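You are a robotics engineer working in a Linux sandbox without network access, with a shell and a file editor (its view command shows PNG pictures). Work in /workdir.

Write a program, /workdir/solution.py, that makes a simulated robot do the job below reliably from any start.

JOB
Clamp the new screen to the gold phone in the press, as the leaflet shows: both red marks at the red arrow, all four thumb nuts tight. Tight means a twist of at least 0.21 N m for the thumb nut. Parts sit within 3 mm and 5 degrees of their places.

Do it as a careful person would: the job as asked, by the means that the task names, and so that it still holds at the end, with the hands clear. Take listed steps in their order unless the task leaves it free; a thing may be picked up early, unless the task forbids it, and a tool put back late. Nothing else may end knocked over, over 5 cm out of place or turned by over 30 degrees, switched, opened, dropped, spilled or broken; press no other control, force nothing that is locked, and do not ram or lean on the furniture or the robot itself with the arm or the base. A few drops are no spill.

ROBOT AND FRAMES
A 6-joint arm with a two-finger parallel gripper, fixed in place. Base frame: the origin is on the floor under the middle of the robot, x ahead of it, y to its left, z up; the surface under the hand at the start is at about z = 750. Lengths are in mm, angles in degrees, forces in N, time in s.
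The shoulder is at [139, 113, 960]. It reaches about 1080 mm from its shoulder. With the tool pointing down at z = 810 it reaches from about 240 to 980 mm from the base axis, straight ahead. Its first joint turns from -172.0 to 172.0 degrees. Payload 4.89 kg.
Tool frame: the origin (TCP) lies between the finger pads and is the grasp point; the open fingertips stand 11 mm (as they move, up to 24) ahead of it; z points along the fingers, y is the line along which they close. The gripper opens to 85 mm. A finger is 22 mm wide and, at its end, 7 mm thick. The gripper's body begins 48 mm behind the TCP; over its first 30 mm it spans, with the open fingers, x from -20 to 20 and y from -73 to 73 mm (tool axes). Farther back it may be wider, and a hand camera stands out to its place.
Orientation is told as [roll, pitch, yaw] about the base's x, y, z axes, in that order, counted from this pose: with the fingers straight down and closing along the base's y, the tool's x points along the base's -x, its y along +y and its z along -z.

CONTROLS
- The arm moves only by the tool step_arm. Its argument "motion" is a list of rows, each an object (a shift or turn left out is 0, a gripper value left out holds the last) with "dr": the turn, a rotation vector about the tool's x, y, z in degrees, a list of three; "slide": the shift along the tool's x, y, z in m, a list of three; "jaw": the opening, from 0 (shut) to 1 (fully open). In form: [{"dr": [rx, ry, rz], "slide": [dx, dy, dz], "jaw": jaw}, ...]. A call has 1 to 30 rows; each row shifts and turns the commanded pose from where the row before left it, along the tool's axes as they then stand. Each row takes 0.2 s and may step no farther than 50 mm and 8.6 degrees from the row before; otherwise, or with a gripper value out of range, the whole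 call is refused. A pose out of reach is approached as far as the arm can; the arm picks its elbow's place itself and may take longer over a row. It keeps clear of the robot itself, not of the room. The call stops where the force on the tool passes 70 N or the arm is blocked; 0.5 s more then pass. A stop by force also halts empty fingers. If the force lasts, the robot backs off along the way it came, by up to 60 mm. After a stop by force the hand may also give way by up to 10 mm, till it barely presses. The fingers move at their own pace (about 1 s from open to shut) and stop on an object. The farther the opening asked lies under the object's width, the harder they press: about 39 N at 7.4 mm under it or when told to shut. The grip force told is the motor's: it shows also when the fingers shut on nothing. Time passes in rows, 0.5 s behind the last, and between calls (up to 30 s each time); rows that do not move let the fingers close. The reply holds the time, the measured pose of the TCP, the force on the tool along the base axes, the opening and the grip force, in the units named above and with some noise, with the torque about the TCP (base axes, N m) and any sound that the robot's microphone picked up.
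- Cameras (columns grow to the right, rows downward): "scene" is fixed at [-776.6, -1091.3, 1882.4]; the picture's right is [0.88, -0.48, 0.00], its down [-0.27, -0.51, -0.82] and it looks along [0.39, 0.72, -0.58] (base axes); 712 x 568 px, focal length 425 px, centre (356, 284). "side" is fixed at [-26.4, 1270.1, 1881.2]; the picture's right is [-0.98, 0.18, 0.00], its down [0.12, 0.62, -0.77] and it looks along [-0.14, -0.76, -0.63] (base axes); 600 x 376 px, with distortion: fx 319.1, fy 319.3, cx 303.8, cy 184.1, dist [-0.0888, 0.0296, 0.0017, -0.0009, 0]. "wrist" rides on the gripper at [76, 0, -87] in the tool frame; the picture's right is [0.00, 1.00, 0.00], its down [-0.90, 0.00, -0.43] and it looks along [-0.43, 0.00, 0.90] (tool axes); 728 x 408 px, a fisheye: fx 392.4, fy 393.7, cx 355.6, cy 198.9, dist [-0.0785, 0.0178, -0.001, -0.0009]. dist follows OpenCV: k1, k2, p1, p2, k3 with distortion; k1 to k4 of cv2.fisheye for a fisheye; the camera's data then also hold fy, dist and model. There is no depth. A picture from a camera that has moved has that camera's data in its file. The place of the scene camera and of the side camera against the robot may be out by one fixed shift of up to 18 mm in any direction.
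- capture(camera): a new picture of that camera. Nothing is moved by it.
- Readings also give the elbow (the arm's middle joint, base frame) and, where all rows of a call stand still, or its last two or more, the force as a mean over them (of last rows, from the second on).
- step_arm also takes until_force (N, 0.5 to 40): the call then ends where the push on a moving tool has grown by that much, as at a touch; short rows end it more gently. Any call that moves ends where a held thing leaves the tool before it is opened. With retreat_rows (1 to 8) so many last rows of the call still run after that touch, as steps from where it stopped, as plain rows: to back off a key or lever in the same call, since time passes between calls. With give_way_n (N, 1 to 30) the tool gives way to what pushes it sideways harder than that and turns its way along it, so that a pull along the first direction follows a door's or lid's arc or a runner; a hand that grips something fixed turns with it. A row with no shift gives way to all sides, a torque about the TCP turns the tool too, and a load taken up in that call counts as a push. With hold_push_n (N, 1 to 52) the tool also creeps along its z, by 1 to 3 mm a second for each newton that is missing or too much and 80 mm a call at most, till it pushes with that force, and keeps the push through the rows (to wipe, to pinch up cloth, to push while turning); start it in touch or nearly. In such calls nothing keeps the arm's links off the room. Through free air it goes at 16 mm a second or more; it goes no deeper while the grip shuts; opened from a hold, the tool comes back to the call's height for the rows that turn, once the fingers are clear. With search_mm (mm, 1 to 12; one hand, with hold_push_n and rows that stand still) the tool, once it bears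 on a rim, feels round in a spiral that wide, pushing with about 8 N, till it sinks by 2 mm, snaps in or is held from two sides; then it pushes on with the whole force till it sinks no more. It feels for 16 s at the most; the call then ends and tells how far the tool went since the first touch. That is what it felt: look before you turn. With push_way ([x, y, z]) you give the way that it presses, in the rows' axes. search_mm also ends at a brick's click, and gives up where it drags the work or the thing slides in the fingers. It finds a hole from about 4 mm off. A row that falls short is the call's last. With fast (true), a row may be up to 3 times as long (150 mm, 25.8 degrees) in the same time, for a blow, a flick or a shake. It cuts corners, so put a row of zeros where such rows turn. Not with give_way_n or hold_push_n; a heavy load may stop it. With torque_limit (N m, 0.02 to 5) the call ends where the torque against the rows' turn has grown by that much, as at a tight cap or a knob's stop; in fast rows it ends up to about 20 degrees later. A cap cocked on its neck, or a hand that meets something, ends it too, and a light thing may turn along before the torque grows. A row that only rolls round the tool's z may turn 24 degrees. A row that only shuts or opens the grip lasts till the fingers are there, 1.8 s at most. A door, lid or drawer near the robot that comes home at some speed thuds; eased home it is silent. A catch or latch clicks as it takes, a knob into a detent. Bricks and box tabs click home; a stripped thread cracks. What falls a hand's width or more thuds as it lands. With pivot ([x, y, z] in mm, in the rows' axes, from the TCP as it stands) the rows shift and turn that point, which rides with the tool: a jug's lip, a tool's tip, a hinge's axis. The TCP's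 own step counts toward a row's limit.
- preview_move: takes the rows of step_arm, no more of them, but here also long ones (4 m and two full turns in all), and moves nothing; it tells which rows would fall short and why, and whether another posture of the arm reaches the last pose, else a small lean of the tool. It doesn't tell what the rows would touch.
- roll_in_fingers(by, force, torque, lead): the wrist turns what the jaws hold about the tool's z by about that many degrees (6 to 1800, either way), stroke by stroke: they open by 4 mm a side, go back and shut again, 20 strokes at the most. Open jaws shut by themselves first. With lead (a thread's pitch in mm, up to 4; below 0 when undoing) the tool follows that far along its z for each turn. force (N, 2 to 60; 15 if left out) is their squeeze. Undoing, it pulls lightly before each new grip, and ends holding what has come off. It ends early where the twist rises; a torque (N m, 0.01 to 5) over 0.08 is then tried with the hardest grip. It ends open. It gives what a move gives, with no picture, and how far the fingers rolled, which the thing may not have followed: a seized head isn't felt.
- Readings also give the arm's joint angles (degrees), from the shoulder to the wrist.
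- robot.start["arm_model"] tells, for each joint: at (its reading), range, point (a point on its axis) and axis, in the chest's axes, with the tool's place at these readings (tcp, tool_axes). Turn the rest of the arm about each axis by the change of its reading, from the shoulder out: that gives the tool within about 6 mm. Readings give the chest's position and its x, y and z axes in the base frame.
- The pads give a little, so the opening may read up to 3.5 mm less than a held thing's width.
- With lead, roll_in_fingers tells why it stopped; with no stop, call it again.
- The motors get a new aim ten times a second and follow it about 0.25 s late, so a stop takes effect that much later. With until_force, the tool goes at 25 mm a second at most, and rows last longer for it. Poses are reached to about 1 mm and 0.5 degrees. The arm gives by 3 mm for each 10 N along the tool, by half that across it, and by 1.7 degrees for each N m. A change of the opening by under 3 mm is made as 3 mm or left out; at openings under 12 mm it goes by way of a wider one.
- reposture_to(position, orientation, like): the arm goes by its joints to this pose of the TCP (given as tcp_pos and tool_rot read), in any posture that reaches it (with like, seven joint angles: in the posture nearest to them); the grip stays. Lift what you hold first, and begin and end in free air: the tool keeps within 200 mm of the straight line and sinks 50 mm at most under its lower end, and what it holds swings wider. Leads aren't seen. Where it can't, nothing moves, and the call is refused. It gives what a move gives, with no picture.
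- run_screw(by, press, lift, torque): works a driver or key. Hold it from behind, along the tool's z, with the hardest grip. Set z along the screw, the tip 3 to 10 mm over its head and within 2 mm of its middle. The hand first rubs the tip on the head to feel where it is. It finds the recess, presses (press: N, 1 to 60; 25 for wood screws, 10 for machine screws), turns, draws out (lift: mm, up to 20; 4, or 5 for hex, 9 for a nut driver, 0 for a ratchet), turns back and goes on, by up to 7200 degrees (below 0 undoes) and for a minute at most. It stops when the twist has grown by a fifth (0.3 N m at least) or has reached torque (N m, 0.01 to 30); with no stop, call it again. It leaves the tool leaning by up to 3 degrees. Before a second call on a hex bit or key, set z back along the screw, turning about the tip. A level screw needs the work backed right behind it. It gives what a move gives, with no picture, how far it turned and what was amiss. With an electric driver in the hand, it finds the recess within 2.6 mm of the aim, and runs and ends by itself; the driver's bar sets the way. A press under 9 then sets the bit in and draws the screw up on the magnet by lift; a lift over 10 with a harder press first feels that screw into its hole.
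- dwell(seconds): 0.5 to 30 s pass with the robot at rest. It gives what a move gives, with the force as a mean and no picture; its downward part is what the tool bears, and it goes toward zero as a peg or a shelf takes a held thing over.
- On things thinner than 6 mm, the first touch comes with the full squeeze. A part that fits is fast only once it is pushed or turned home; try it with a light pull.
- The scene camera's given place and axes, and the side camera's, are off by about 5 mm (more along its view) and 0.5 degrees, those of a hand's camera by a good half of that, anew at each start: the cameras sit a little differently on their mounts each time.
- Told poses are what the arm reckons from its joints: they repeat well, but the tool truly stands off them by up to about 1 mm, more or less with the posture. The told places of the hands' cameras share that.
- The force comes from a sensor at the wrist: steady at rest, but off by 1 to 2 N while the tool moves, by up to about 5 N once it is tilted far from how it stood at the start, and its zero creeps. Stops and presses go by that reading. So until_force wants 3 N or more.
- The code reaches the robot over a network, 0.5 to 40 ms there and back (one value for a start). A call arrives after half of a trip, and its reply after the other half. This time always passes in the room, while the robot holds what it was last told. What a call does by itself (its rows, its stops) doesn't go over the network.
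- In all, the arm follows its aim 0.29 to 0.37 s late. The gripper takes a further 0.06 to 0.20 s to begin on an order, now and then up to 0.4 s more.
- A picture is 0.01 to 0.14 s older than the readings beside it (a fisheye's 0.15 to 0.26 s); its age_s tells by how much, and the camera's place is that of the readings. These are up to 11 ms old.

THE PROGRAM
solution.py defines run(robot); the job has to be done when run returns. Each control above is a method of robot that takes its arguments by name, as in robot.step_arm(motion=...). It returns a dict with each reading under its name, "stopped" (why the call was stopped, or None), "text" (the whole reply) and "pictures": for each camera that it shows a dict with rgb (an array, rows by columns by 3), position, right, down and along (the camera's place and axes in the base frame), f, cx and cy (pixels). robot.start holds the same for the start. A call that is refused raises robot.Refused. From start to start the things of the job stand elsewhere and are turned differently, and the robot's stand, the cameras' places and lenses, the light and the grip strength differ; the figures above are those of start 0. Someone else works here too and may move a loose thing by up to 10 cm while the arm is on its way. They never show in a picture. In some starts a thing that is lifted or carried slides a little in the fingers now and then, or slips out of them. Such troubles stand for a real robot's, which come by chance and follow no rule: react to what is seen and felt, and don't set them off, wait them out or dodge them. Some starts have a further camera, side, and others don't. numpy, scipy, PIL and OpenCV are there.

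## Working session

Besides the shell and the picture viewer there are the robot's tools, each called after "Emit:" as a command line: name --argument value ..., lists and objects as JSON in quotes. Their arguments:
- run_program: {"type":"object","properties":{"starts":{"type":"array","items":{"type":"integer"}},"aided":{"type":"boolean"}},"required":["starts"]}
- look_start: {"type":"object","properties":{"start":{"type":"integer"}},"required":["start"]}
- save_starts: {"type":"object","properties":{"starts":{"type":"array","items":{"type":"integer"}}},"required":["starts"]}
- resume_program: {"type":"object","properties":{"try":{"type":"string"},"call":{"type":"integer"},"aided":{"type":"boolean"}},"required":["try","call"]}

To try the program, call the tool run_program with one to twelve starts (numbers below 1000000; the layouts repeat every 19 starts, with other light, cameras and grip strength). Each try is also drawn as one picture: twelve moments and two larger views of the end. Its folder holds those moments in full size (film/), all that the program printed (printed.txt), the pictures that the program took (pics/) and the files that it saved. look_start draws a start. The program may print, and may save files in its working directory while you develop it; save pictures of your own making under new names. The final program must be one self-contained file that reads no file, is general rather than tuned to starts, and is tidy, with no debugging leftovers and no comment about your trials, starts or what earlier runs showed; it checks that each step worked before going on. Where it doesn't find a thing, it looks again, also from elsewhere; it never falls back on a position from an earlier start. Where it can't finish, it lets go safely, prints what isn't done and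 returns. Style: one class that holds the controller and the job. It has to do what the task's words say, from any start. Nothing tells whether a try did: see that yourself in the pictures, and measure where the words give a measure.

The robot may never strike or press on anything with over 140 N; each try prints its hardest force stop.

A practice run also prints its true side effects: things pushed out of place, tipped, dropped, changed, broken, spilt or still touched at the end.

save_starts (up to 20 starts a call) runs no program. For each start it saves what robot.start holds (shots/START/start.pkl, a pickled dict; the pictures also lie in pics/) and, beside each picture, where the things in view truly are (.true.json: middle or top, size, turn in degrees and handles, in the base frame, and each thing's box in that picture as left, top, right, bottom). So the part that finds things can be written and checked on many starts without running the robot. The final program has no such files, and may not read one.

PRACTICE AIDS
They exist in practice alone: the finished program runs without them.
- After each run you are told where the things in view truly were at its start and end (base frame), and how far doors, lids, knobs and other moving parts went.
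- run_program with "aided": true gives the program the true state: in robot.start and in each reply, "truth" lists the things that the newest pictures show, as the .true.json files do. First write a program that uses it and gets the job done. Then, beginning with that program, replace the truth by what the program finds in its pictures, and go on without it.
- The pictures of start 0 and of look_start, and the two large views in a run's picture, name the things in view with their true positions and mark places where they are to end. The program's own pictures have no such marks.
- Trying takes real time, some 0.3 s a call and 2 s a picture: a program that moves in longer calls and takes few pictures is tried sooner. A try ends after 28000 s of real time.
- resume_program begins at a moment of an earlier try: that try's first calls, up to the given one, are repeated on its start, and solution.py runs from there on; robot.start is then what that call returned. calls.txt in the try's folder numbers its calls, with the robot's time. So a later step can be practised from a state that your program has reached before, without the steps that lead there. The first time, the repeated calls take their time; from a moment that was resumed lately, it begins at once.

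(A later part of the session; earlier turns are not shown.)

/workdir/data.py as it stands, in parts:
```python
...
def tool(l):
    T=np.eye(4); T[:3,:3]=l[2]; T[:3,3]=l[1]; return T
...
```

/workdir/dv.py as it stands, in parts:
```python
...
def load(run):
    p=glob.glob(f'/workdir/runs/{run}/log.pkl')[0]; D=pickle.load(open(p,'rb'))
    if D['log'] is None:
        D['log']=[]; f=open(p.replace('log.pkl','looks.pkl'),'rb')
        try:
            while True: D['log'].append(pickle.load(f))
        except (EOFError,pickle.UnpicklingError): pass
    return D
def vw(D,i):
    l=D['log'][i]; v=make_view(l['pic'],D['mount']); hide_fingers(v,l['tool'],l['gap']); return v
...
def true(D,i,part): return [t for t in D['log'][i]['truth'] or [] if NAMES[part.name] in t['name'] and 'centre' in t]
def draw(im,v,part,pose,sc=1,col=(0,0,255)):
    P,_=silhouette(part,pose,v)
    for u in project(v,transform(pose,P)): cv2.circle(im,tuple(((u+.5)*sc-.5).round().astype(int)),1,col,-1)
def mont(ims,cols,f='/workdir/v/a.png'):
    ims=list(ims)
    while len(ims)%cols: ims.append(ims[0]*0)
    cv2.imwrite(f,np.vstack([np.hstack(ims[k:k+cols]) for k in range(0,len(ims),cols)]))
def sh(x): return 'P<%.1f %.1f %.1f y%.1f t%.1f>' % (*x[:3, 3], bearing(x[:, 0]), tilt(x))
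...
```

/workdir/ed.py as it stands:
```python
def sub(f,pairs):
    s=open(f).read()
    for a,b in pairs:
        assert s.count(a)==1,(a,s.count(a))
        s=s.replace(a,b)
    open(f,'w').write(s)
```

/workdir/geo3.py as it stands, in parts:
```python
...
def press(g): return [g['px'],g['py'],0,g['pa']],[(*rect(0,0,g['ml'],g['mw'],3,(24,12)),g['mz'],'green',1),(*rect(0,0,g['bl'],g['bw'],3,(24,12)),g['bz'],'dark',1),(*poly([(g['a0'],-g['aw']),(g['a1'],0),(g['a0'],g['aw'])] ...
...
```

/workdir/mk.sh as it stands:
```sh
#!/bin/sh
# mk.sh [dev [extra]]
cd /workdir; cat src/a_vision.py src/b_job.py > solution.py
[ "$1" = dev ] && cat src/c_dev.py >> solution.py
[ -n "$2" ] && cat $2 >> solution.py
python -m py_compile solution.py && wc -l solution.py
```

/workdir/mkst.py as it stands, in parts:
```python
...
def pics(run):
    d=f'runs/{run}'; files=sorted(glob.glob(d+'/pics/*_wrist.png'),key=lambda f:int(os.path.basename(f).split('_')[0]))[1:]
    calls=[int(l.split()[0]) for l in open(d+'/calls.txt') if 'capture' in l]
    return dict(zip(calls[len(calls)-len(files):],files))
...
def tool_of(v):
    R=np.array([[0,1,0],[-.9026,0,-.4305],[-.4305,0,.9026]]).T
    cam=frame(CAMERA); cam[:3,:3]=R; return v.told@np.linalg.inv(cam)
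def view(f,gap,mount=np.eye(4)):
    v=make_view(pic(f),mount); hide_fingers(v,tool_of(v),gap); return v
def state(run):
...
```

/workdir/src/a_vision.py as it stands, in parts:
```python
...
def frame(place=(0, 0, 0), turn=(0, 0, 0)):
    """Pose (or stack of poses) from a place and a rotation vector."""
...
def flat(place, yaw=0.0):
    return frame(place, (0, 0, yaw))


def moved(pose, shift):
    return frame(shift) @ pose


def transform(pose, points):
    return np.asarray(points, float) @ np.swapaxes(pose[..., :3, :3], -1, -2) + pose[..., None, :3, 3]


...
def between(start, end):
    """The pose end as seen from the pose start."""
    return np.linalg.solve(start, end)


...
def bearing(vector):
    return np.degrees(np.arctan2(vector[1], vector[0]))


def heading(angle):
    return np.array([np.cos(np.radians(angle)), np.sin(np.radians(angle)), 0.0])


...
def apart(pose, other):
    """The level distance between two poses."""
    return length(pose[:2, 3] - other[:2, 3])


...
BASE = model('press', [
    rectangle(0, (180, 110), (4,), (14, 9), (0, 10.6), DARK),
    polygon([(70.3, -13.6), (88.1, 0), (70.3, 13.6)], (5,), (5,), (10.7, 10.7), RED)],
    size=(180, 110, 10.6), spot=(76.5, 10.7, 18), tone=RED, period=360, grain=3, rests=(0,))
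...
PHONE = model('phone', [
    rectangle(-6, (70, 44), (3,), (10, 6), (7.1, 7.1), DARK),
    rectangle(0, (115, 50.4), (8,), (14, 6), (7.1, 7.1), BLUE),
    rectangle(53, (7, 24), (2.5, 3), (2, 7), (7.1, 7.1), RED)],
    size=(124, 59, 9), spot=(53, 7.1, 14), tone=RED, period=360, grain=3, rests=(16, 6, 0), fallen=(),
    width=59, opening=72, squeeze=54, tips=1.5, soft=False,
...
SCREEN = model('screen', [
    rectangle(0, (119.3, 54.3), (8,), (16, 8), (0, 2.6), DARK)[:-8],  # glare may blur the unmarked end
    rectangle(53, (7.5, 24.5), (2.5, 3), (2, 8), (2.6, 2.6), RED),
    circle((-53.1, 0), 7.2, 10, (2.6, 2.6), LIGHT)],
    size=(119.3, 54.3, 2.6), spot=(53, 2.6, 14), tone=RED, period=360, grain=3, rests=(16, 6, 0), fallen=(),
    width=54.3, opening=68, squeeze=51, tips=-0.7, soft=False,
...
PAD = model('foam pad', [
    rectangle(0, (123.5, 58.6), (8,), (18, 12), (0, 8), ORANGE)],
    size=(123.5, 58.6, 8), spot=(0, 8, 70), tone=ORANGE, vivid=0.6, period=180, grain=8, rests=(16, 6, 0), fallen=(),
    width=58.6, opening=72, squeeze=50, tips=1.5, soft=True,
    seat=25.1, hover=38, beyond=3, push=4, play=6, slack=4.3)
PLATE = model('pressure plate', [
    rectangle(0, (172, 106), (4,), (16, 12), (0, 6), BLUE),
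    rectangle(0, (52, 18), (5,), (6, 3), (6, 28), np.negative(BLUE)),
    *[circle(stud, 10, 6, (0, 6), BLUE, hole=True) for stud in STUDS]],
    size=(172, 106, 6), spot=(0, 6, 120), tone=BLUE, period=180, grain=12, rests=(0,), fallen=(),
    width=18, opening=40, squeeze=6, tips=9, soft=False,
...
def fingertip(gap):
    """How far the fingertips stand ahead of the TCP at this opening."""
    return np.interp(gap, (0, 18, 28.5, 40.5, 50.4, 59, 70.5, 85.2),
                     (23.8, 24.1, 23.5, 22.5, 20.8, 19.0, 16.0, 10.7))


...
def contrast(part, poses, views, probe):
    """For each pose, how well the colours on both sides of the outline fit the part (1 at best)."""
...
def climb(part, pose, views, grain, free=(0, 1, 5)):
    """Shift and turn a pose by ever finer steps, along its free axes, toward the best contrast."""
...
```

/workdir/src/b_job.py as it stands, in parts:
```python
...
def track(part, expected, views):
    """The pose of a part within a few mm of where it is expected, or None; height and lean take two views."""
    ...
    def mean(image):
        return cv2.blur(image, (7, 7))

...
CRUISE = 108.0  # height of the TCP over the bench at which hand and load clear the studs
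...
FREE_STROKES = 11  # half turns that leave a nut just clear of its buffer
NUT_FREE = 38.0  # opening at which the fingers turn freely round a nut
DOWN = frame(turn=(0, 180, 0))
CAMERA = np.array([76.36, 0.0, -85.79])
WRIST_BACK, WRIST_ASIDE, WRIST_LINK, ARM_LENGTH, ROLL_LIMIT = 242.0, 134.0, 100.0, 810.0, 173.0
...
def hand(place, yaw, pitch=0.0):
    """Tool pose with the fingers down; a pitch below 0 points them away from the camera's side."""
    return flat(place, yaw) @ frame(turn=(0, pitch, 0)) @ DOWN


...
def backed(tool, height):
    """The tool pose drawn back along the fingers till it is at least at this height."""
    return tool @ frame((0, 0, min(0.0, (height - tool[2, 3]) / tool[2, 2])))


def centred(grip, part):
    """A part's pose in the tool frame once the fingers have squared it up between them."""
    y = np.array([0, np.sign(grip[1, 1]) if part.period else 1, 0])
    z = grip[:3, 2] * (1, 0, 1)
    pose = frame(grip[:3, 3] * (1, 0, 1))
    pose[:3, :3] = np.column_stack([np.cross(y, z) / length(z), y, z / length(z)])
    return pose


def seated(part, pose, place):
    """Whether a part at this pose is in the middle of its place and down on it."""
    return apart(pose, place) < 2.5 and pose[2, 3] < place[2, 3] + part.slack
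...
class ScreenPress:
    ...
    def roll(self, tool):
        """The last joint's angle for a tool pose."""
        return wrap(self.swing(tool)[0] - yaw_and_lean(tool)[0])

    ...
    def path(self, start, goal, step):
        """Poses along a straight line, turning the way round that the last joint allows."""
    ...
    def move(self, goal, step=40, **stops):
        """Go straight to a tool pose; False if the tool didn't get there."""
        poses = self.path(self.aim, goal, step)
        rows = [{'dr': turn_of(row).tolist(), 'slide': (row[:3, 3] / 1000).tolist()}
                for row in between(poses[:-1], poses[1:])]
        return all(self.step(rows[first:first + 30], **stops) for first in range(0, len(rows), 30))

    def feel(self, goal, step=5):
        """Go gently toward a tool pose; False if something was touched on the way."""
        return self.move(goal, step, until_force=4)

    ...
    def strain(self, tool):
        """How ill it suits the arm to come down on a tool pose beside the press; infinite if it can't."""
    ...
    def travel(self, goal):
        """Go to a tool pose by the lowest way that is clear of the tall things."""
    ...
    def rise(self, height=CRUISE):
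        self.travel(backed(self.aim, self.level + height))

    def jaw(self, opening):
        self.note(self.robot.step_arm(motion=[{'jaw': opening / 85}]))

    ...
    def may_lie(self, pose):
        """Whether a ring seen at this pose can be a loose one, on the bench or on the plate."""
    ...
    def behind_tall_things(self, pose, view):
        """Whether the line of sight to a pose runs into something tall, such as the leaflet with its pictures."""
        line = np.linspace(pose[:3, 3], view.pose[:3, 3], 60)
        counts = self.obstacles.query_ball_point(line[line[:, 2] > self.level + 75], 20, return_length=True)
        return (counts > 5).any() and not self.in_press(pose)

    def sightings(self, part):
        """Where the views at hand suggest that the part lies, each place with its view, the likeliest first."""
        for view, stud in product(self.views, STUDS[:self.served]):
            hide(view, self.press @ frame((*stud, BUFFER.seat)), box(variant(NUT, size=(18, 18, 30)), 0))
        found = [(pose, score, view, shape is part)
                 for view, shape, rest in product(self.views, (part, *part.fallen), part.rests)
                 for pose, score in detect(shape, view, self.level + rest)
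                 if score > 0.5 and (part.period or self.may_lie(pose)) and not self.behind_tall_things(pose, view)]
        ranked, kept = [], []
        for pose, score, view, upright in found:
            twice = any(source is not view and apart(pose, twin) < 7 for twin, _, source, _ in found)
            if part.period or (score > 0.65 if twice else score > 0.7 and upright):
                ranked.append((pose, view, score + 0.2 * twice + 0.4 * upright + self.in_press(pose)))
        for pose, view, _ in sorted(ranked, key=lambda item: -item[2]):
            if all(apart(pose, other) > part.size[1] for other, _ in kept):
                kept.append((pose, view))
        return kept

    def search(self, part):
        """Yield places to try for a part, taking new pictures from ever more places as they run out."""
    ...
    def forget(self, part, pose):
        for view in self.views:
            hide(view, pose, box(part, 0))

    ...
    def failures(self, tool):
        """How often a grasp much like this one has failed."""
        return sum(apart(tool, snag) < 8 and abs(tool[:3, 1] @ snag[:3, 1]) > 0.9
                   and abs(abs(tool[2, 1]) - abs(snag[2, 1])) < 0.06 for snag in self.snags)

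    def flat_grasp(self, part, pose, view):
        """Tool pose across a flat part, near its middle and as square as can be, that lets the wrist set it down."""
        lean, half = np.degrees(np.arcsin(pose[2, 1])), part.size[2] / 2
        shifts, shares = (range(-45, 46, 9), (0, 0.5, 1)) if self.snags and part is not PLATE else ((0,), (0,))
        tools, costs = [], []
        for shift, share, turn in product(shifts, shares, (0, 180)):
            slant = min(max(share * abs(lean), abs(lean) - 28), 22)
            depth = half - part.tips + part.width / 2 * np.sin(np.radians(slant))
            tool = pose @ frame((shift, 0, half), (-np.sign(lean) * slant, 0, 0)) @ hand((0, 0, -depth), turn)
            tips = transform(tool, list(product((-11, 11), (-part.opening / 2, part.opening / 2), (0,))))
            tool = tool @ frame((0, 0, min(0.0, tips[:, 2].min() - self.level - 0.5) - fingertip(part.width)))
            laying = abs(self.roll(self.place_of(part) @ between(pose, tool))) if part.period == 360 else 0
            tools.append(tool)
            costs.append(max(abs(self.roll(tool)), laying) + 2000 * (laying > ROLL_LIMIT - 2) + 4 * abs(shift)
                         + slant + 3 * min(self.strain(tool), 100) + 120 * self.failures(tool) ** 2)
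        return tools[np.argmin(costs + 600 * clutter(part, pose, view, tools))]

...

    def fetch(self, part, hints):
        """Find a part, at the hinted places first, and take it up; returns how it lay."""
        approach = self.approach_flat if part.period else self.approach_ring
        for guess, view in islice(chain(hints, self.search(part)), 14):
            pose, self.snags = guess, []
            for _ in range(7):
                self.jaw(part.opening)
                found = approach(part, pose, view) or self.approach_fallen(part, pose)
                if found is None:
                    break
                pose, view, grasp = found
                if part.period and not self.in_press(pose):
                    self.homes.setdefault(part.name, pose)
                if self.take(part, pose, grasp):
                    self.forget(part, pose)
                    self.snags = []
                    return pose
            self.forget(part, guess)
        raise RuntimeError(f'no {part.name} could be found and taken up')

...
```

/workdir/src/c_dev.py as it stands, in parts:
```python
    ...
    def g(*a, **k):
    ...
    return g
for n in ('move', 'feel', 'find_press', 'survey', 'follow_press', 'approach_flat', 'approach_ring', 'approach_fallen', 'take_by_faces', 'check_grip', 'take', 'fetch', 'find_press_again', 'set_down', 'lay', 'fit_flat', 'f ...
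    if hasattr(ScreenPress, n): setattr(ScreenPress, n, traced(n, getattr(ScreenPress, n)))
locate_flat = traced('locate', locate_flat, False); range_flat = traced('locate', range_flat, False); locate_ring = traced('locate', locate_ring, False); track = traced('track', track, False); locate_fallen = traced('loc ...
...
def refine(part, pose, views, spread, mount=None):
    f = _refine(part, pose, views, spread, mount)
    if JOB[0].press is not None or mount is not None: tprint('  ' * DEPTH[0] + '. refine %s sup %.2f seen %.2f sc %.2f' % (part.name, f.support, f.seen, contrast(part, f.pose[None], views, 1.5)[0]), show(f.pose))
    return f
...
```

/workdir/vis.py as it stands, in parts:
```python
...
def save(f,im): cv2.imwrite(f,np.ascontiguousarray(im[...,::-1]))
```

```bash
cd /workdir; cp src/b_job.py src/b_job_v7.py; cat > e1.py <<'E'
from ed import sub
sub('src/b_job.py', [
("""    def flat_grasp(self, part, pose, view):
        \"\"\"Tool pose across a flat part, near its middle and as square as can be, that lets the wrist set it down.\"\"\"
        lean, half = np.degrees(np.arcsin(pose[2, 1])), part.size[2] / 2
        shifts, shares = (range(-45, 46, 9), (0, 0.5, 1)) if self.snags and part is not PLATE else ((0,), (0,))
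""", """    def flat_grasp(self, part, pose, view):
        \"\"\"Tool pose across a flat part that lets the wrist set it down; at its middle unless that has failed.\"\"\"
        lean, half = np.degrees(np.arcsin(pose[2, 1])), part.size[2] / 2
        shifts, shares = (range(-48, 49, 8), (0, 0.5, 1)) if self.snags and part is not PLATE else ((0,), (0,))
"""),
("""            costs.append(max(abs(self.roll(tool)), laying) + 2000 * (laying > ROLL_LIMIT - 2) + 4 * abs(shift)
                         + slant + 3 * min(self.strain(tool), 100) + 120 * self.failures(tool) ** 2)
""", """            near_snags = sum(max(0.0, 1 - apart(tool, snag) / 25) for snag in self.snags)
            costs.append(max(abs(self.roll(tool)), laying) + 2000 * (laying > ROLL_LIMIT - 2) + slant
                         + 3 * abs(shift) - np.clip(20 * shift * pose[2, 0], -120, 120)  # a raised end is easier
                         + 3 * min(self.strain(tool), 100) + 100 * near_snags + 80 * self.failures(tool))
"""),
("""    def fetch(self, part, hints):
""", """    def shove(self, part, pose):
        \"\"\"Push a flat part that the fingers can't get round along its length, if possible away from the press.\"\"\"
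        def cost(option):
            start, way = option
            ahead = apart(moved(pose, way), self.press) - apart(pose, self.press)
            return self.strain(start) + 60 * self.failures(start) - 30 * ahead

        options, floor = [], self.level + 0.5 + fingertip(SHOVING_GAP)
        for side, turn in product((-1, 1), (0, 180)):
            end = transform(pose, [(side * part.size[0] / 2, 0, 0)])[0]
            way = -side * heading(bearing(pose[:, 0]))
            options.append((hand((*(end - 16 * way)[:2], floor), bearing(way) + turn), way))
        start, way = min(options, key=cost)
        if self.strain(start) < np.inf:
            self.snags.append(start)
            self.jaw(SHOVING_GAP)
            self.travel(backed(start, self.level + CRUISE))
            self.feel(start)
            self.feel(moved(self.aim, 70 * way))
            self.move(moved(self.aim, -3 * way))
            self.rise()

    def fetch(self, part, hints):
"""),
("""            for _ in range(7):
                self.jaw(part.opening)
                found = approach""", """            for attempt in range(16 if part.period else 7):
                self.jaw(part.opening)
                found = approach"""),
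("""                    return pose
            self.forget(part, guess)
""", """                    return pose
                if part in (PHONE, SCREEN, PAD) and attempt % 3 == 0 < attempt:
                    self.shove(part, pose)
            self.forget(part, guess)
"""),
("""NUT_FREE = 38.0  # opening at which the fingers turn freely round a nut
""", """NUT_FREE = 38.0  # opening at which the fingers turn freely round a nut
SHOVING_GAP = 22.0  # opening at which both fingers bear on the end of a flat part
"""),
("""                 if score > 0.5 and (part.period or self.may_lie(pose)) and not self.behind_tall_things(pose, view)]
""", """                 if score > 0.5 and (apart(pose, self.press) < 550 if part.period else self.may_lie(pose))
                 and not self.behind_tall_things(pose, view)]
"""),
])
s=open('src/b_job.py').read().replace("if part in (PHONE, SCREEN, PAD) and attempt % 3 == 0 < attempt:","if part.period and part is not PLATE and attempt in (3, 6, 9, 12):"); open('src/b_job.py','w').write(s)
s=open('src/c_dev.py').read().replace("'thread', 'put_aside'):\n    if hasattr","'thread', 'put_aside', 'shove'):\n    if hasattr"); open('src/c_dev.py','w').write(s)
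E
python e1.py; grep -c "'shove'" src/c_dev.py; ./mk.sh dev x_st.py; python - <<'E'
import json,glob,numpy as np
d=[]
for f in glob.glob('/workdir/shots/*/pics/000_side.true.json')+glob.glob('/workdir/shots/*/pics/000_scene.true.json'):
    T=json.load(open(f)); T=T if isinstance(T,list) else T['things']
    P=[t for t in T if t['name']=='press base']
    if P: d+=[(round(float(np.hypot(*(np.array(t['centre'][:2])-P[0]['centre'][:2])))),t['name']) for t in T if any(k in t['name'] for k in('gold','new screen','foam','pressure'))]
print(sorted(d)[-3:])
E
```

```text
1
1507 solution.py
[(285, 'new screen'), (311, 'orange foam pad'), (311, 'orange foam pad')]
```

Emit:
resume_program --try "059_start100" --call 136 --aided true

```text
start 100: the program ran to its end; ended at 305 s after 76 calls; force stops 0; side effects: none; picture: runs/063_start100/film.png
truly, at the start (base frame, mm): press base middle [565.0, -179.0, 781.0], turned 91.0 degrees; gold phone body middle [565.0, -45.0, 770.0], turned -99.0 degrees; new screen middle [578.0, 44.0, 767.0], turned -99.0 degrees; orange foam pad middle [695.0, -20.0, 770.0], turned -9.0 degrees; blue pressure plate middle [647.0, -354.0, 764.0], turned -91.0 degrees; yellow buffer middle [456.0, -310.0, 756.0], turned -169.0 degrees; yellow buffer middle [515.0, -366.0, 756.0], turned 75.0 degrees; yellow buffer middle [706.0, -145.0, 756.0], turned 92.0 degrees; yellow buffer middle [444.0, -477.0, 756.0], turned -78.0 degrees; thumb nut middle [378.0, -341.0, 757.0], turned -117.0 degrees; thumb nut middle [587.0, -447.0, 764.0], turned 108.0 degrees; thumb nut middle [630.0, -504.0, 763.0], turned -90.0 degrees; thumb nut middle [659.0, -456.0, 763.0], turned 12.0 degrees; ribbed plywood board middle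 [618.0, -8.0, 758.0], turned -99.0 degrees; plywood peg board middle [601.0, -477.0, 755.0], turned -90.0 degrees
truly, at the end (base frame, mm): press base middle [565.0, -179.0, 781.0], turned 91.0 degrees; gold phone body middle [565.0, -179.0, 770.0], turned 91.0 degrees; new screen middle [565.0, -179.0, 774.0], turned 91.0 degrees; orange foam pad middle [696.0, -20.0, 770.0], turned -9.0 degrees; blue pressure plate middle [647.0, -354.0, 764.0], turned -91.0 degrees; yellow buffer middle [456.0, -310.0, 756.0], turned -169.0 degrees; yellow buffer middle [515.0, -366.0, 756.0], turned 75.0 degrees; yellow buffer middle [706.0, -145.0, 756.0], turned 92.0 degrees; yellow buffer middle [444.0, -477.0, 756.0], turned -78.0 degrees; thumb nut middle [378.0, -341.0, 757.0], turned -117.0 degrees; thumb nut middle [587.0, -447.0, 764.0], turned 108.0 degrees; thumb nut middle [630.0, -504.0, 763.0], turned -90.0 degrees; thumb nut middle [659.0, -456.0, 763.0], turned 12.0 degrees; ribbed plywood board middle [619.0, -8.0, 758.0], turned -99.0 degrees; plywood peg board middle [601.0, -477.0, 755.0], turned -90.0 degrees; press leaflet middle [871.0, -339.0, 883.0], turned -95.0 degrees
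Not done: phone, screen, foam pad, pressure plate, buffers, thumb nuts, tightening.
END t=306 real=133 cpu=14 mem=203
```

```bash
cd /workdir; grep -v "refine\|locate" runs/063_start100/trace.txt | sed 's/^ *//' | cut -c1-200 | head -40; python mkst.py 059_start97:PAD && ./mk.sh dev x_st.py;  grep -n capture runs/059_start97/calls.txt | awk '{split($1,a,":"); printf "%s:%s ", a[1],$2}' | cut -c1-620
```

```text
> fit_flat (screen) t=205
> fetch (screen ()) t=205
sightings (screen) -> ((P<562.9 -34.3 755.2 y-125.7 t0.0> view0)) 
approach_flat  -> (P<562.4 -35.1 760.9 y-125.2 t7.7> view1 T<564.9 -35.8 780.0 y54.7 t7.7>) 
feel (T<564.9 -35.8 780.0 y54.7 t7.7>) -> False T<565.9 -36.2 787.1 y54.7 t7.5> F[-0.8, 0.7, 1.0]
take  -> False 
approach_flat  -> (P<562.3 -35.2 761.5 y-125.2 t7.9> view3 T<546.5 -61.8 782.4 y54.6 t7.9>) 
feel (T<546.2 -61.8 780.4 y54.6 t7.9>) -> True T<546.0 -62.2 780.4 y54.7 t7.8> F[0.3, -0.3, 0.1]
check_grip  -> True gap 54.9 f17 grip [-32.48   0.    18.57] [-0.43 -0.12  0.3 ] at P<572.4 -37.1 836.8 y-124.8 t7.7> TRUE[[574.0, -36.0] z[831.0, 847.0] y-125 t7] #5
take  -> True 
> put_aside () t=240
feel (T<609.1 37.8 777.9 y170.8 t0.4>) -> False T<609.6 38.1 783.6 y177.1 t0.4> F[-0.5, 0.3, 0.6]TRUE[[577.0, 40.0] z[766.0, 769.0] y-3 t0]
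put_aside () -> (P<577.0 42.8 765.2 y-8.9 t0.0> view6) 
> find_press_again () t=256
track (press P<564.1 -178.9 749.2 y-179.2 t0.0> (view7)) -> P<563.5 -178.8 749.2 y-179.2 t0.0> TRUE[[565.0, -179.0] z[750.0, 811.0] y-179 t0] #7
follow_press  -> True P<564.1 -178.9 749.2 y-179.2 t0.0>TRUE[[565.0, -179.0] z[750.0, 811.0] y-179 t0]
find_press_again () -> None 
> fetch (screen ((P<577.0 42.8 765.2 y-8.9 t0.0> view6))) t=262
approach_flat  -> (P<575.6 39.5 765.1 y-2.8 t0.0> view8 T<575.6 39.5 784.4 y-2.8 t0.0>) 
feel (T<575.6 39.5 784.4 y-2.8 t0.0>) -> True T<575.8 39.6 784.8 y-2.8 t0.3> F[-0.2, -0.6, 0.6]
check_grip  -> True gap 54.3 f18 grip [ 0.57 -0.1  18.72] [-0.15 -0.17  0.09] at P<574.9 39.6 838.8 y-2.7 t0.3> TRUE[[577.0, 40.0] z[839.0, 842.0] y-3 t0] #10
take  -> True 
> lay () t=282
check_grip  -> True gap 54.3 f18 grip [ 0.15 -0.16 18.67] [-0.22 -0.29  0.03] at P<562.0 -70.2 847.7 y-179.2 t0.4> TRUE[[562.0, -70.0] z[848.0, 851.0] y-179 t0] #11
track (press P<564.1 -178.9 749.2 y-179.2 t0.0> (view11)) -> P<564.1 -179.5 749.4 y-179.2 t0.5> TRUE[[565.0, -179.0] z[750.0, 811.0] y-179 t0] #11
follow_press  -> True P<564.1 -178.9 749.2 y-179.2 t0.0>TRUE[[565.0, -179.0] z[750.0, 811.0] y-179 t0]
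> set_down (P<564.1 -178.9 771.7 y-179.2 t0.0>) t=289
check_grip  -> True gap 54.3 f17 grip [-0.13 -0.06 19.15] [-0.23 -0.61  0.04] at P<563.1 -179.4 784.7 y-179.3 t0.2> TRUE[[564.0, -179.0] z[785.0, 789.0] y-179 t1] #12
push False T<563.9 -178.8 794.5 y-179.3 t0.4> gap 54.3 TRUE[[565.0, -179.0] z[776.0, 780.0] y-179 t1]
set_down (P<564.1 -178.9 771.7 y-179.2 t0.0>) -> True T<563.9 -178.8 794.5 y-179.3 t0.4> F[0.1, -0.5, 0.6]TRUE[[565.0, -179.0] z[776.0, 780.0] y-179 t1]
track (press P<564.1 -178.9 749.2 y-179.2 t0.0> (view14)) -> P<563.9 -178.5 749.4 y-179.2 t0.3> TRUE[[565.0, -179.0] z[750.0, 811.0] y-179 t0] #14
follow_press  -> True P<563.9 -178.5 749.2 y-179.2 t0.0>TRUE[[565.0, -179.0] z[750.0, 811.0] y-179 t0]
track (screen P<563.9 -178.5 771.7 y-179.2 t0.0> (view13 view14)) -> P<564.2 -178.9 773.0 y-179.2 t0.4> TRUE[[565.0, -179.0] z[773.0, 776.0] y-179 t0] #14
RESULT P<-0.3 0.4 22.5 y0.0 t0.0>
{'phone': array([510., 115., 766.]), 'screen': array([518., 204., 766.]), 'foam pad': array([638., 148., 766.]), 'pressure plate': array([ 341., -159.,  750.])} [585.31 -72.03 750.19]
1507 solution.py
4:6.0 7:8.8 10:12.0 13:16.1 16:19.9 19:22.3 22:24.7 25:27.1 28:29.5 31:31.8 34:34.4 37:36.7 40:39.3 44:46.0 47:50.2 50:53.8 53:58.3 56:61.7 60:96.6 63:99.5 71:112.5 74:117.7 78:121.9 82:125.5 91:134.7 94:136.9 98:154.1 101:157.2 109:168.8 112:173.1 116:177.5 119:179.5 127:187.6 130:189.8 134:196.0 137:199.4 145:210.6 148:214.8 153:219.2 156:221.4 160:227.2 165:235.3 168:238.3 171:242.0 174:244.8 177:250.9 180:255.0 183:258.2 186:261.4 190:269.1 193:271.8 200:282.9 203:285.6 211:296.7 214:299.6 222:311.3 225:314.3 233:325.4 236:328.2 244:340.8 247:343.7 255:355.9 258:358.7 267:374.6 270:377.3 273:379.9 276:382.5 2
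```

Emit:
resume_program --try "059_start97" --call 183 --aided true

```text
start 97: the program ran to its end; ended at 389 s after 101 calls; force stops 0; side effects: none; picture: runs/064_start97/film.png
truly, at the start (base frame, mm): press base middle [585.0, -73.0, 781.0], turned -2.0 degrees; gold phone body middle [510.0, 114.0, 770.0], turned -95.0 degrees; new screen middle [518.0, 204.0, 767.0], turned -95.0 degrees; orange foam pad middle [638.0, 147.0, 770.0], turned -5.0 degrees; blue pressure plate middle [342.0, -161.0, 764.0], turned 138.0 degrees; yellow buffer middle [436.0, -13.0, 756.0], turned 118.0 degrees; yellow buffer middle [621.0, -311.0, 762.0], turned 97.0 degrees; yellow buffer middle [507.0, -223.0, 756.0], turned 148.0 degrees; yellow buffer middle [662.0, -224.0, 756.0], turned -135.0 degrees; thumb nut middle [460.0, -376.0, 763.0], turned 19.0 degrees; thumb nut middle [533.0, -369.0, 763.0], turned -54.0 degrees; thumb nut middle [579.0, -354.0, 763.0], turned -90.0 degrees; thumb nut middle [697.0, -440.0, 757.0], turned 164.0 degrees; ribbed plywood board middle [561.0, 154.0, 758.0], turned -95.0 degrees; pink cloth middle [445.0, 358.0, 772.0], its own corners [[403.0, 458.0, 751.0], [405.0, 372.0, 751.0], [507.0, 258.0, 751.0], [511.0, 387.0, 751.0]], 24% lying open; press leaflet middle [808.0, -21.0, 883.0], turned -88.0 degrees
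truly, at the end (base frame, mm): press base middle [585.0, -73.0, 781.0], turned -2.0 degrees; gold phone body middle [585.0, -73.0, 770.0], turned -2.0 degrees; new screen middle [586.0, -75.0, 775.0], turned -2.0 degrees; orange foam pad middle [585.0, -73.0, 781.0], turned 178.0 degrees; blue pressure plate middle [342.0, -161.0, 764.0], turned 138.0 degrees; yellow buffer middle [436.0, -13.0, 756.0], turned 118.0 degrees; yellow buffer middle [621.0, -311.0, 762.0], turned 97.0 degrees; yellow buffer middle [507.0, -223.0, 756.0], turned 148.0 degrees; yellow buffer middle [662.0, -224.0, 756.0], turned -135.0 degrees; thumb nut middle [460.0, -376.0, 763.0], turned 19.0 degrees; thumb nut middle [533.0, -369.0, 763.0], turned -54.0 degrees; thumb nut middle [579.0, -354.0, 763.0], turned -90.0 degrees; thumb nut middle [697.0, -440.0, 757.0], turned 164.0 degrees; press leaflet middle [808.0, -21.0, 883.0], turned -88.0 degrees; ribbed plywood board middle [561.0, 151.0, 758.0], turned -95.0 degrees; plywood peg board middle [551.0, -327.0, 755.0], turned -90.0 degrees
Not done: phone, screen, foam pad, pressure plate, buffers, thumb nuts, tightening.
END t=389 real=144 cpu=13 mem=196
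```

```bash
cd /workdir; grep -v "refine\|locate\|track\|follow_press" runs/064_start97/trace.txt | sed 's/^ *//' | cut -c1-200 | head -60
```

```text
> fit_flat (foam pad) t=260
> fetch (foam pad ()) t=260
sightings (foam pad) -> () 
sightings (foam pad) -> ((P<566.1 51.9 756.2 y4.9 t0.0> view4)) 
approach_flat  -> (P<566.7 53.1 754.4 y5.2 t5.5> view9 T<566.6 51.1 774.9 y5.2 t5.5>) 
feel (T<566.6 51.1 774.9 y5.2 t5.5>) -> False T<566.8 50.6 781.6 y5.5 t5.5> F[-0.3, -0.5, 2.9]
take  -> False 
approach_flat  -> (P<565.9 52.8 756.5 y5.2 t6.2> view11 T<518.0 48.0 773.5 y5.2 t0.5>) 
feel (T<518.0 48.0 773.5 y5.2 t0.5>) -> True T<517.8 48.0 773.3 y5.1 t0.3> F[0.3, -0.1, 0.7]
check_grip  -> True gap 51.6 f4 grip [-48.03  -0.    20.15] [ 0.  -0.1  0. ] at P<565.3 52.1 838.7 y5.0 t0.5> TRUE[[566.0, 52.0] z[832.0, 848.0] y4 t6] #13
take  -> True 
> put_aside () t=331
feel (T<633.1 100.3 780.4 y84.2 t0.1>) -> False T<633.3 100.3 790.3 y84.4 t0.2> F[-0.1, -1.3, 0.0]TRUE[[638.0, 149.0] z[768.0, 776.0] y84 t0]
put_aside () -> (P<637.9 148.0 766.2 y84.2 t0.0> view14) 
> find_press_again () t=342
find_press_again () -> None 
> fetch (foam pad ((P<637.9 148.0 766.2 y84.2 t0.0> view14))) t=346
approach_flat  -> (P<638.2 149.3 768.3 y84.3 t0.0> view16 T<638.2 149.3 788.9 y84.3 t0.0>) 
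feel (T<638.2 149.3 788.9 y84.3 t0.0>) -> True T<638.8 149.3 789.0 y84.2 t0.2> F[-0.4, -1.2, 0.3]
check_grip  -> True gap 51.6 f4 grip [ 0.12  0.53 22.5 ] [ 0.03 -0.19 -0.02] at P<637.5 149.5 835.2 y84.2 t0.4> TRUE[[638.0, 149.0] z[834.0, 843.0] y84 t0] #18
take  -> True 
> lay () t=366
check_grip  -> True gap 51.6 f4 grip [ 0.92  0.17 22.74] [ 0.06 -0.06 -0.06] at P<473.5 -68.8 845.4 y-91.4 t0.1> TRUE[[473.0, -70.0] z[845.0, 853.0] y-91 t0] #19
> set_down (P<585.3 -72.0 775.3 y88.3 t0.0>) t=372
check_grip  -> True gap 51.6 f3 grip [ 0.92  0.17 22.74] [ 0.06 -0.06 -0.06] at P<585.3 -71.7 787.8 y-91.9 t0.2> TRUE[[585.0, -73.0] z[787.0, 796.0] y-92 t0] #20
push False T<585.0 -72.3 799.1 y-91.8 t0.1> gap 51.6 TRUE[[585.0, -73.0] z[776.0, 786.0] y-92 t1]
set_down (P<585.3 -72.0 775.3 y88.3 t0.0>) -> True T<585.0 -72.3 799.1 y-91.8 t0.1> F[0.1, -1.2, 0.9]TRUE[[585.0, -73.0] z[776.0, 786.0] y-92 t1]
RESULT P<0.4 0.3 25.1 y-0.1 t0.0>
```

```bash
cd /workdir; cat > t42.py <<'E'
import re,glob,numpy as np
rows=[]
for f in sorted(glob.glob('runs/0[45]*/trace.txt')):
    for l in open(f):
        m=re.search(r'track \(screen P<(\S+) (\S+) (\S+) y(\S+) t\S+> \(view\d+ view\d+\)\) -> P<(\S+) (\S+) (\S+) y(\S+) t(\S+)> TRUE\[\[(\S+), (\S+)\] z\[(\S+), (\S+)\] y\S+ t(\d+)',l)
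        if m:
            v=list(map(float,m.groups())); a=np.radians(v[3]); d=np.array(v[4:6])-v[:2]
            rows.append((f[5:16],round(d@[np.cos(a),np.sin(a)],1),round(d@[-np.sin(a),np.cos(a)],1),round(v[6]-v[2],1),round((v[7]-v[3]+180)%360-180,1),v[8],v[11],v[12],v[13]))
good=[r for r in rows if r[7]<=776 and r[8]==0]; A=np.array([r[1:6] for r in good]); print(len(good),A.mean(0).round(2),A.std(0).round(2),A.min(0),A.max(0))
for r in rows:
    if r not in good: print(r)
E
python t42.py; python - <<'E'
import sys; sys.argv=['']
from mkst import *
S=state('059_start97'); P=pics('059_start97'); M=np.array(S['mount']); press=np.array(S['press'])
for a,b,part in ((71,74,PHONE),(109,112,SCREEN),(145,148,SCREEN)):
    V=[view(P[c],70 if part is PHONE else 65.3,M) for c in (a,b)]
    p=track(part,press@frame((0,0,part.seat)),V); q=track(BASE,press,V[1:]); print(a,part.name,p is not None and sh(between(press,p)),q is not None and sh(between(press,q)))
E
python pm.py 3 0.66 059_start97:74-148
```

```text
52 [-0.02 -0.05  0.91 -0.03  0.47] [0.58 0.21 0.39 0.14 0.22] [-0.8 -0.5  0.1 -0.3  0.1] [1.7 0.3 1.9 0.3 1. ]
('046_start55', np.float64(-0.0), np.float64(-0.2), -0.4, -0.2, 0.7, 773.0, 778.0, 1.0)
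('046_start58', np.float64(-1.0), np.float64(-0.1), 1.3, -0.3, 0.9, 773.0, 778.0, 1.0)
('046_start59', np.float64(-1.2), np.float64(-0.1), 1.0, 0.2, 0.6, 773.0, 778.0, 1.0)
71 phone False P<-0.1 -0.9 0.4 y0.1 t0.3>
109 screen False P<-0.1 -1.0 0.4 y-0.0 t0.3>
145 screen P<-3.8 -1.0 23.1 y-0.4 t1.2> P<-1.1 -1.2 -0.5 y0.0 t0.0>
18
```

View /workdir/v/a.png

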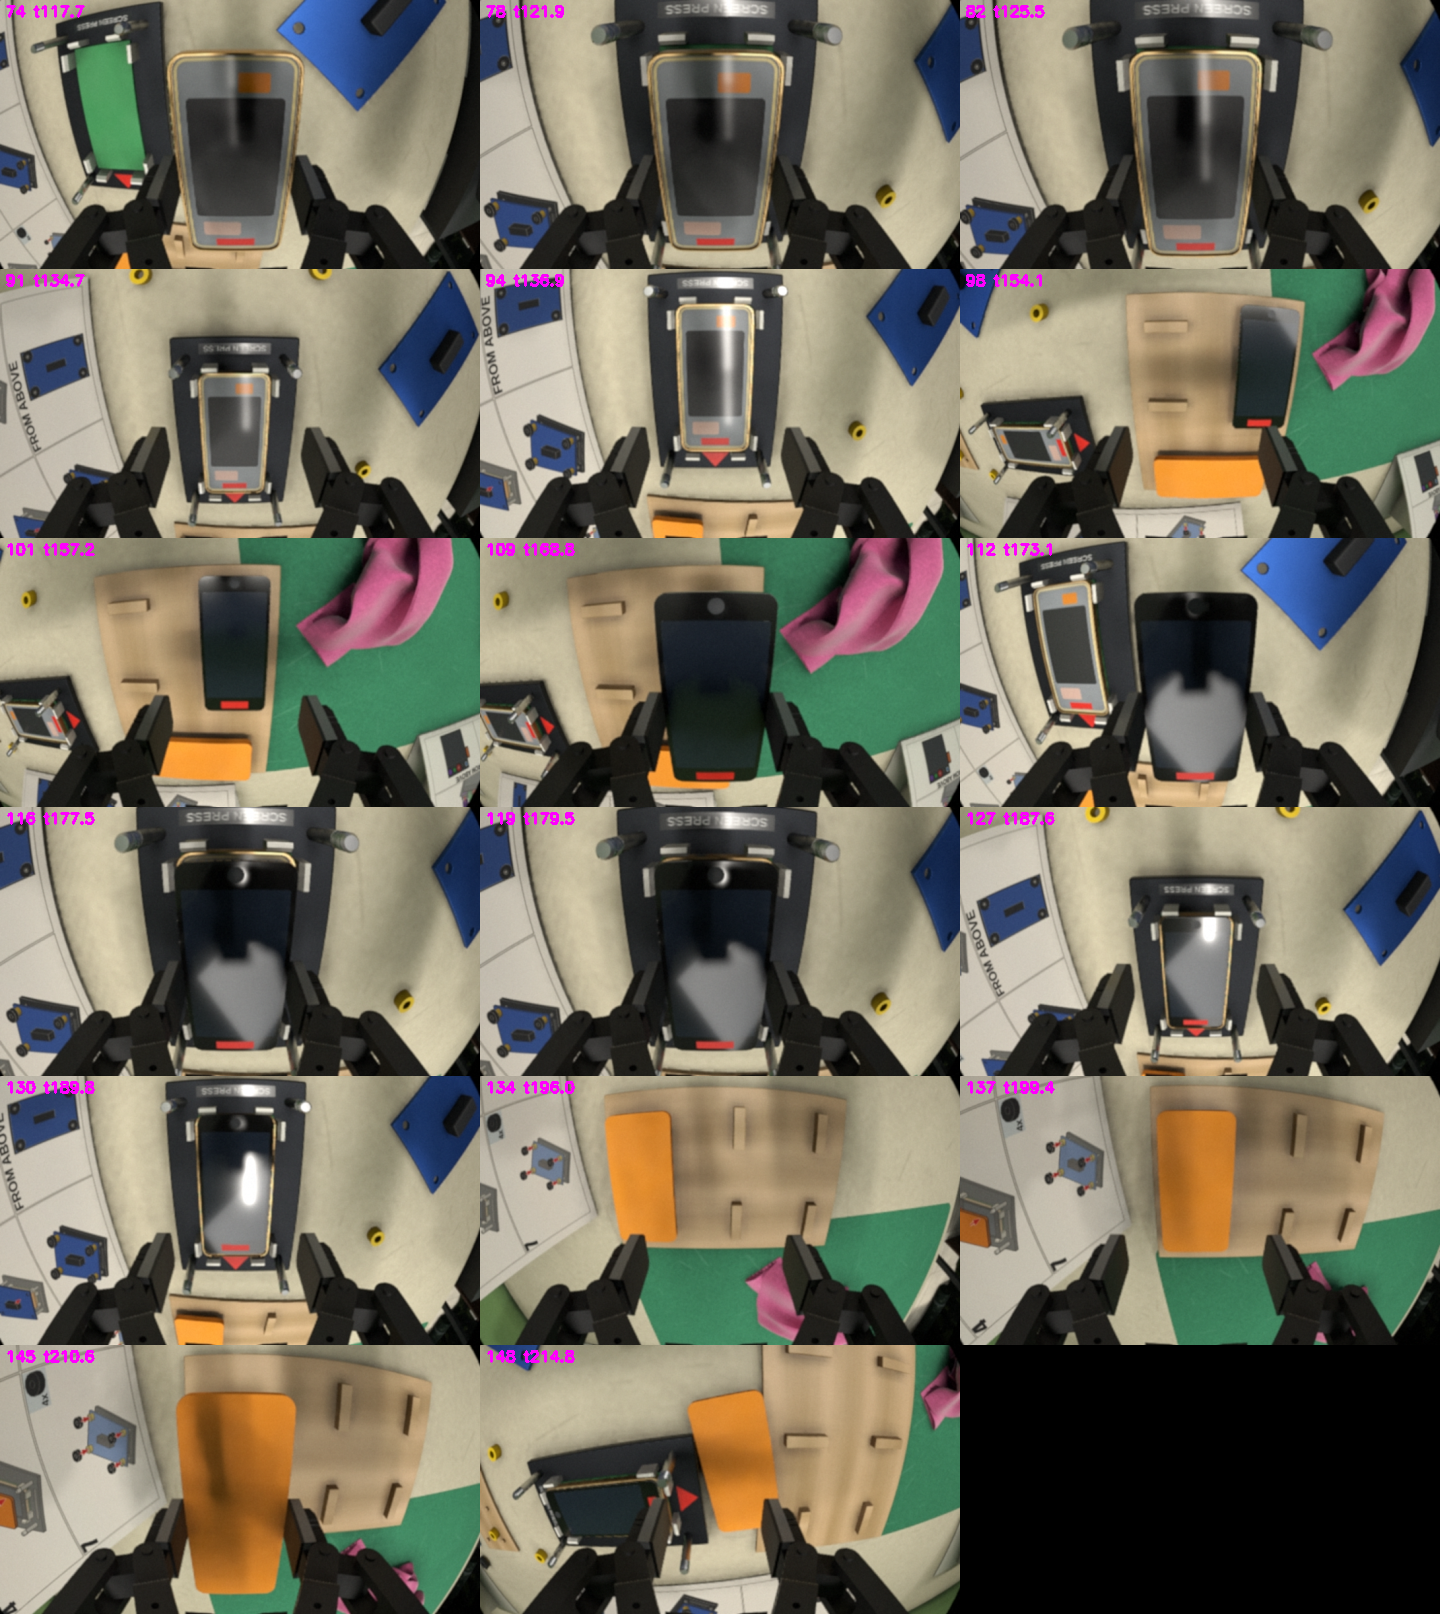

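```bash
cd /workdir; cat > t43.py <<'E'
import sys; sys.argv=['']
from mkst import *
S=state('059_start97'); P=pics('059_start97'); M=np.array(S['mount']); press=np.array(S['press'])
for a,b,part in ((91,94,PHONE),(127,130,SCREEN)):
    V=[view(P[c],70 if part is PHONE else 65.3,M) for c in (a,b)]
    p=track(part,press@frame((0,0,part.seat)),V); q=track(BASE,press,V[1:]); print(a,part.name,p is not None and sh(between(press,p)),q is not None and sh(between(press,q)))
part=SCREEN; grip=None; ims=[]
for c in (109,112,116,119):
    v=view(P[c],54.3,M); tool=tool_of(v)
    if grip is None: grip=frame((0,0,19.3))@DOWN@flat((0,0,0),0)
    best=None
    for turn in (0,180):
        known=tool@grip@flat((0,0,0),turn)
        pose,_=climb(part,known,[v],3,(0,2,4)); fit=refine(part,pose,[v],(4,.5,3,.3,4,.5)); s=contrast(part,np.array([known,fit.pose]),[v],1.)
        if best is None or s[1]>best[0][1]: best=(s,fit)
    s,fit=best; g=between(tool,fit.pose); print(c,s,fit.support,g[:3,3],'tilt',np.degrees(g[0,2]),sh(between(press,fit.pose)))
    im=cv2.resize(cv2.imread(P[c]),None,fx=2,fy=2,interpolation=cv2.INTER_CUBIC); draw(im,v,part,fit.pose,2,(0,255,0)); ims.append(im[:,480:960])
mont(ims,4)
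E
python t43.py
```

```text
91 phone P<-1.1 -0.1 17.4 y-0.0 t0.1> P<0.2 0.2 0.3 y0.1 t0.3>
127 screen P<-1.8 -0.1 24.4 y-0.2 t1.1> P<-0.1 0.2 1.0 y0.0 t0.4>
109 [0.68 0.71] 0.9629629629629629 [ 0.69  0.31 19.47] tilt 0.2300365369154933 P<275.0 76.2 88.5 y-93.5 t0.5>
112 [0.62 0.62] 0.8181818181818182 [-0.39  0.3  19.65] tilt -0.28318583913629797 P<0.8 108.4 98.7 y-0.3 t0.6>
116 [0.49 0.51] 0.7090909090909091 [-0.19  0.28 19.66] tilt -0.22630312673447492 P<0.5 -0.3 36.0 y-0.4 t0.3>
119 [0.5  0.54] 0.6666666666666666 [ 6.26  0.16 17.13] tilt 3.137729147247748 P<-8.9 -0.3 39.0 y-0.1 t3.9>
```

View /workdir/v/a.png

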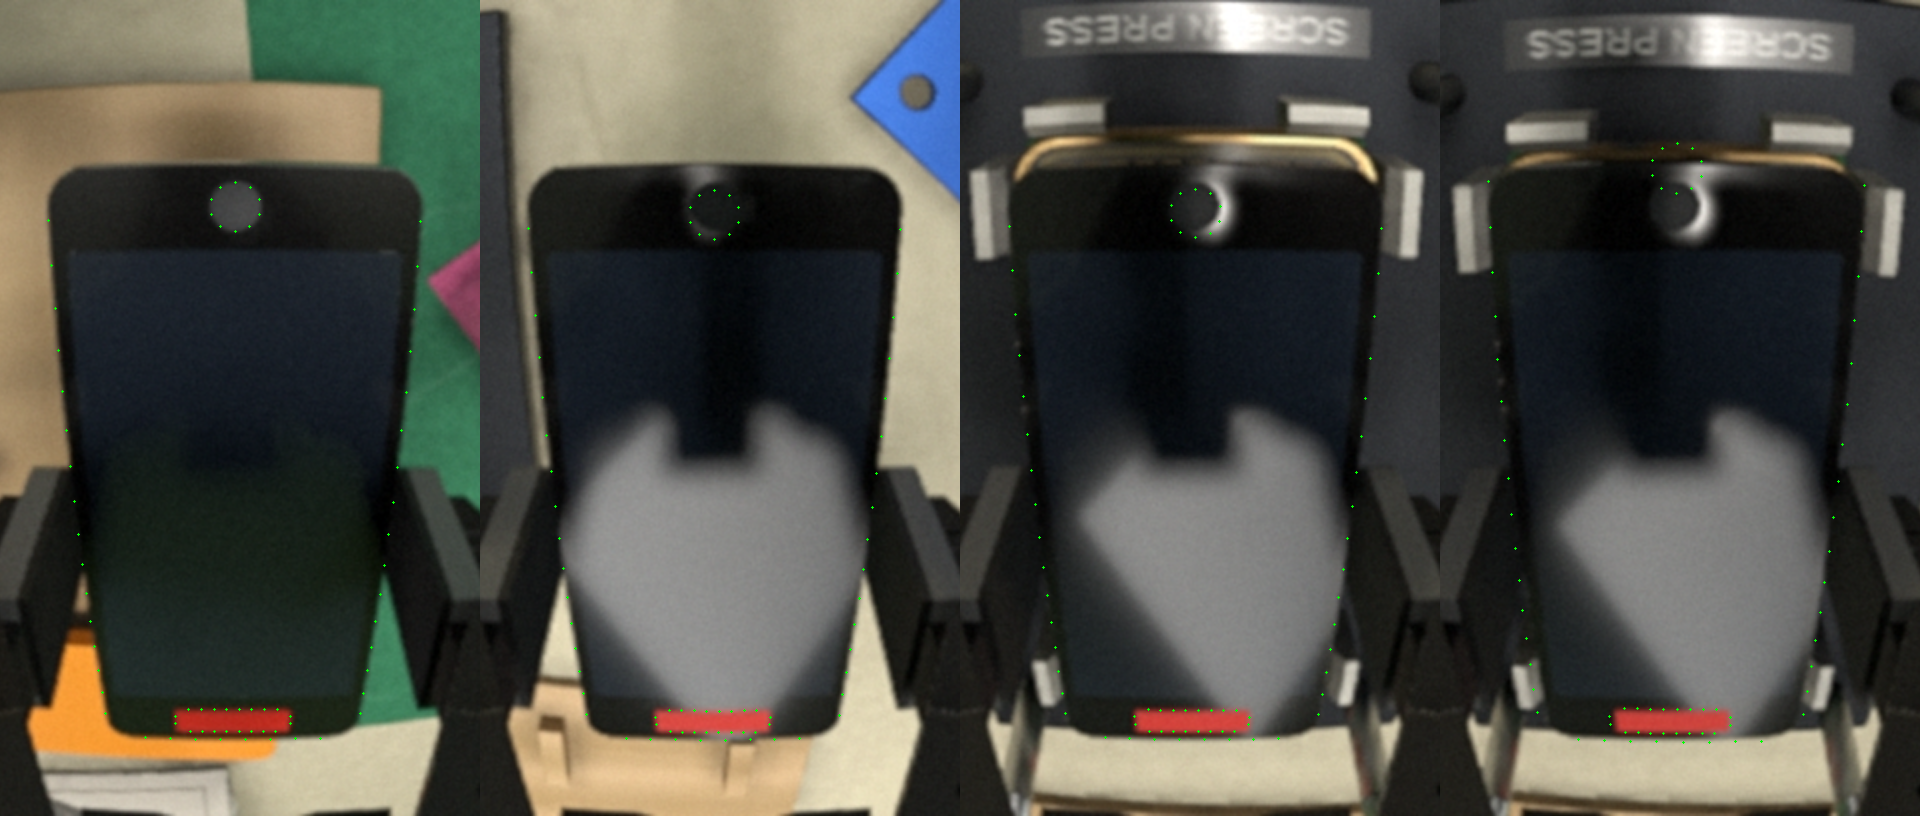

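```bash
cd /workdir; cat > t44.py <<'E'
from dv import *
import os
R=[]
for f in sorted(glob.glob('runs/05[0-8]*/trace.txt')+glob.glob('runs/04[6-9]*/trace.txt')):
    run=f.split('/')[1]
    if not os.path.exists(f'runs/{run}/log.pkl'): continue
    import re
    txt=open(f).read()
    ms=list(re.finditer(r'track \(phone P<[^>]*> \(view(\d+) view(\d+)\)\) -> P',txt))
    if not ms: continue
    try: D=load(run)
    except Exception as e: continue
    a,b=int(ms[-1][1]),int(ms[-1][2]); V=[vw(D,a),vw(D,b)]; press=D['log'][b]['press']; level=press[2,3]
    q=track(BASE,press,V[1:])
    if q is None: continue
    base=flat((*q[:2,3],level),bearing(q[:,0]))
    p=track(PHONE,base@frame((0,0,15.4)),V); p1=track(PHONE,base@frame((0,0,15.4)),V[1:]); q2=track(BASE,base,V)
    # truth averaged over all looks in which both are listed
    tp,tb=true(D,b,PHONE),true(D,b,BASE)
    if p is None or p1 is None or q2 is None or not tp or not tb: continue
    t=base[:2,:2].T@(np.array(tp[0]['centre'][:2])-tb[0]['centre'][:2])
    side=np.sign(between(base,V[1].pose)[0,3])
    R.append([*t,*between(base,p)[:3,3],*between(base,p1)[:3,3],*between(flat(q2[:3,3],bearing(q2[:,0])),p)[:3,3],between(base,V[1].pose)[0,3]])
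R=np.array(R); np.save('v/r44.npy',R); print(len(R)); print('true xy | stereo xyz | mono xyz | stereo vs stereo base | cam x'); print(R.mean(0)); print(R.std(0))
for k in (2,5,8): print(k,np.corrcoef(R[:,0],R[:,k])[0,1].round(2),(R[:,k]-R[:,0]).mean().round(2),(R[:,k]-R[:,0]).std().round(2))
E
python t44.py
```

```text
40
true xy | stereo xyz | mono xyz | stereo vs stereo base | cam x
[  0.18  -0.18  -0.22  -0.22  16.3   -0.03  -0.19  15.98   0.02  -0.21  14.63 -76.19]
[0.54 0.59 0.43 0.37 0.24 0.41 0.35 0.15 0.49 0.35 0.48 3.04]
2 0.4 -0.4 0.54
5 0.36 -0.21 0.55
8 0.49 -0.16 0.52
```

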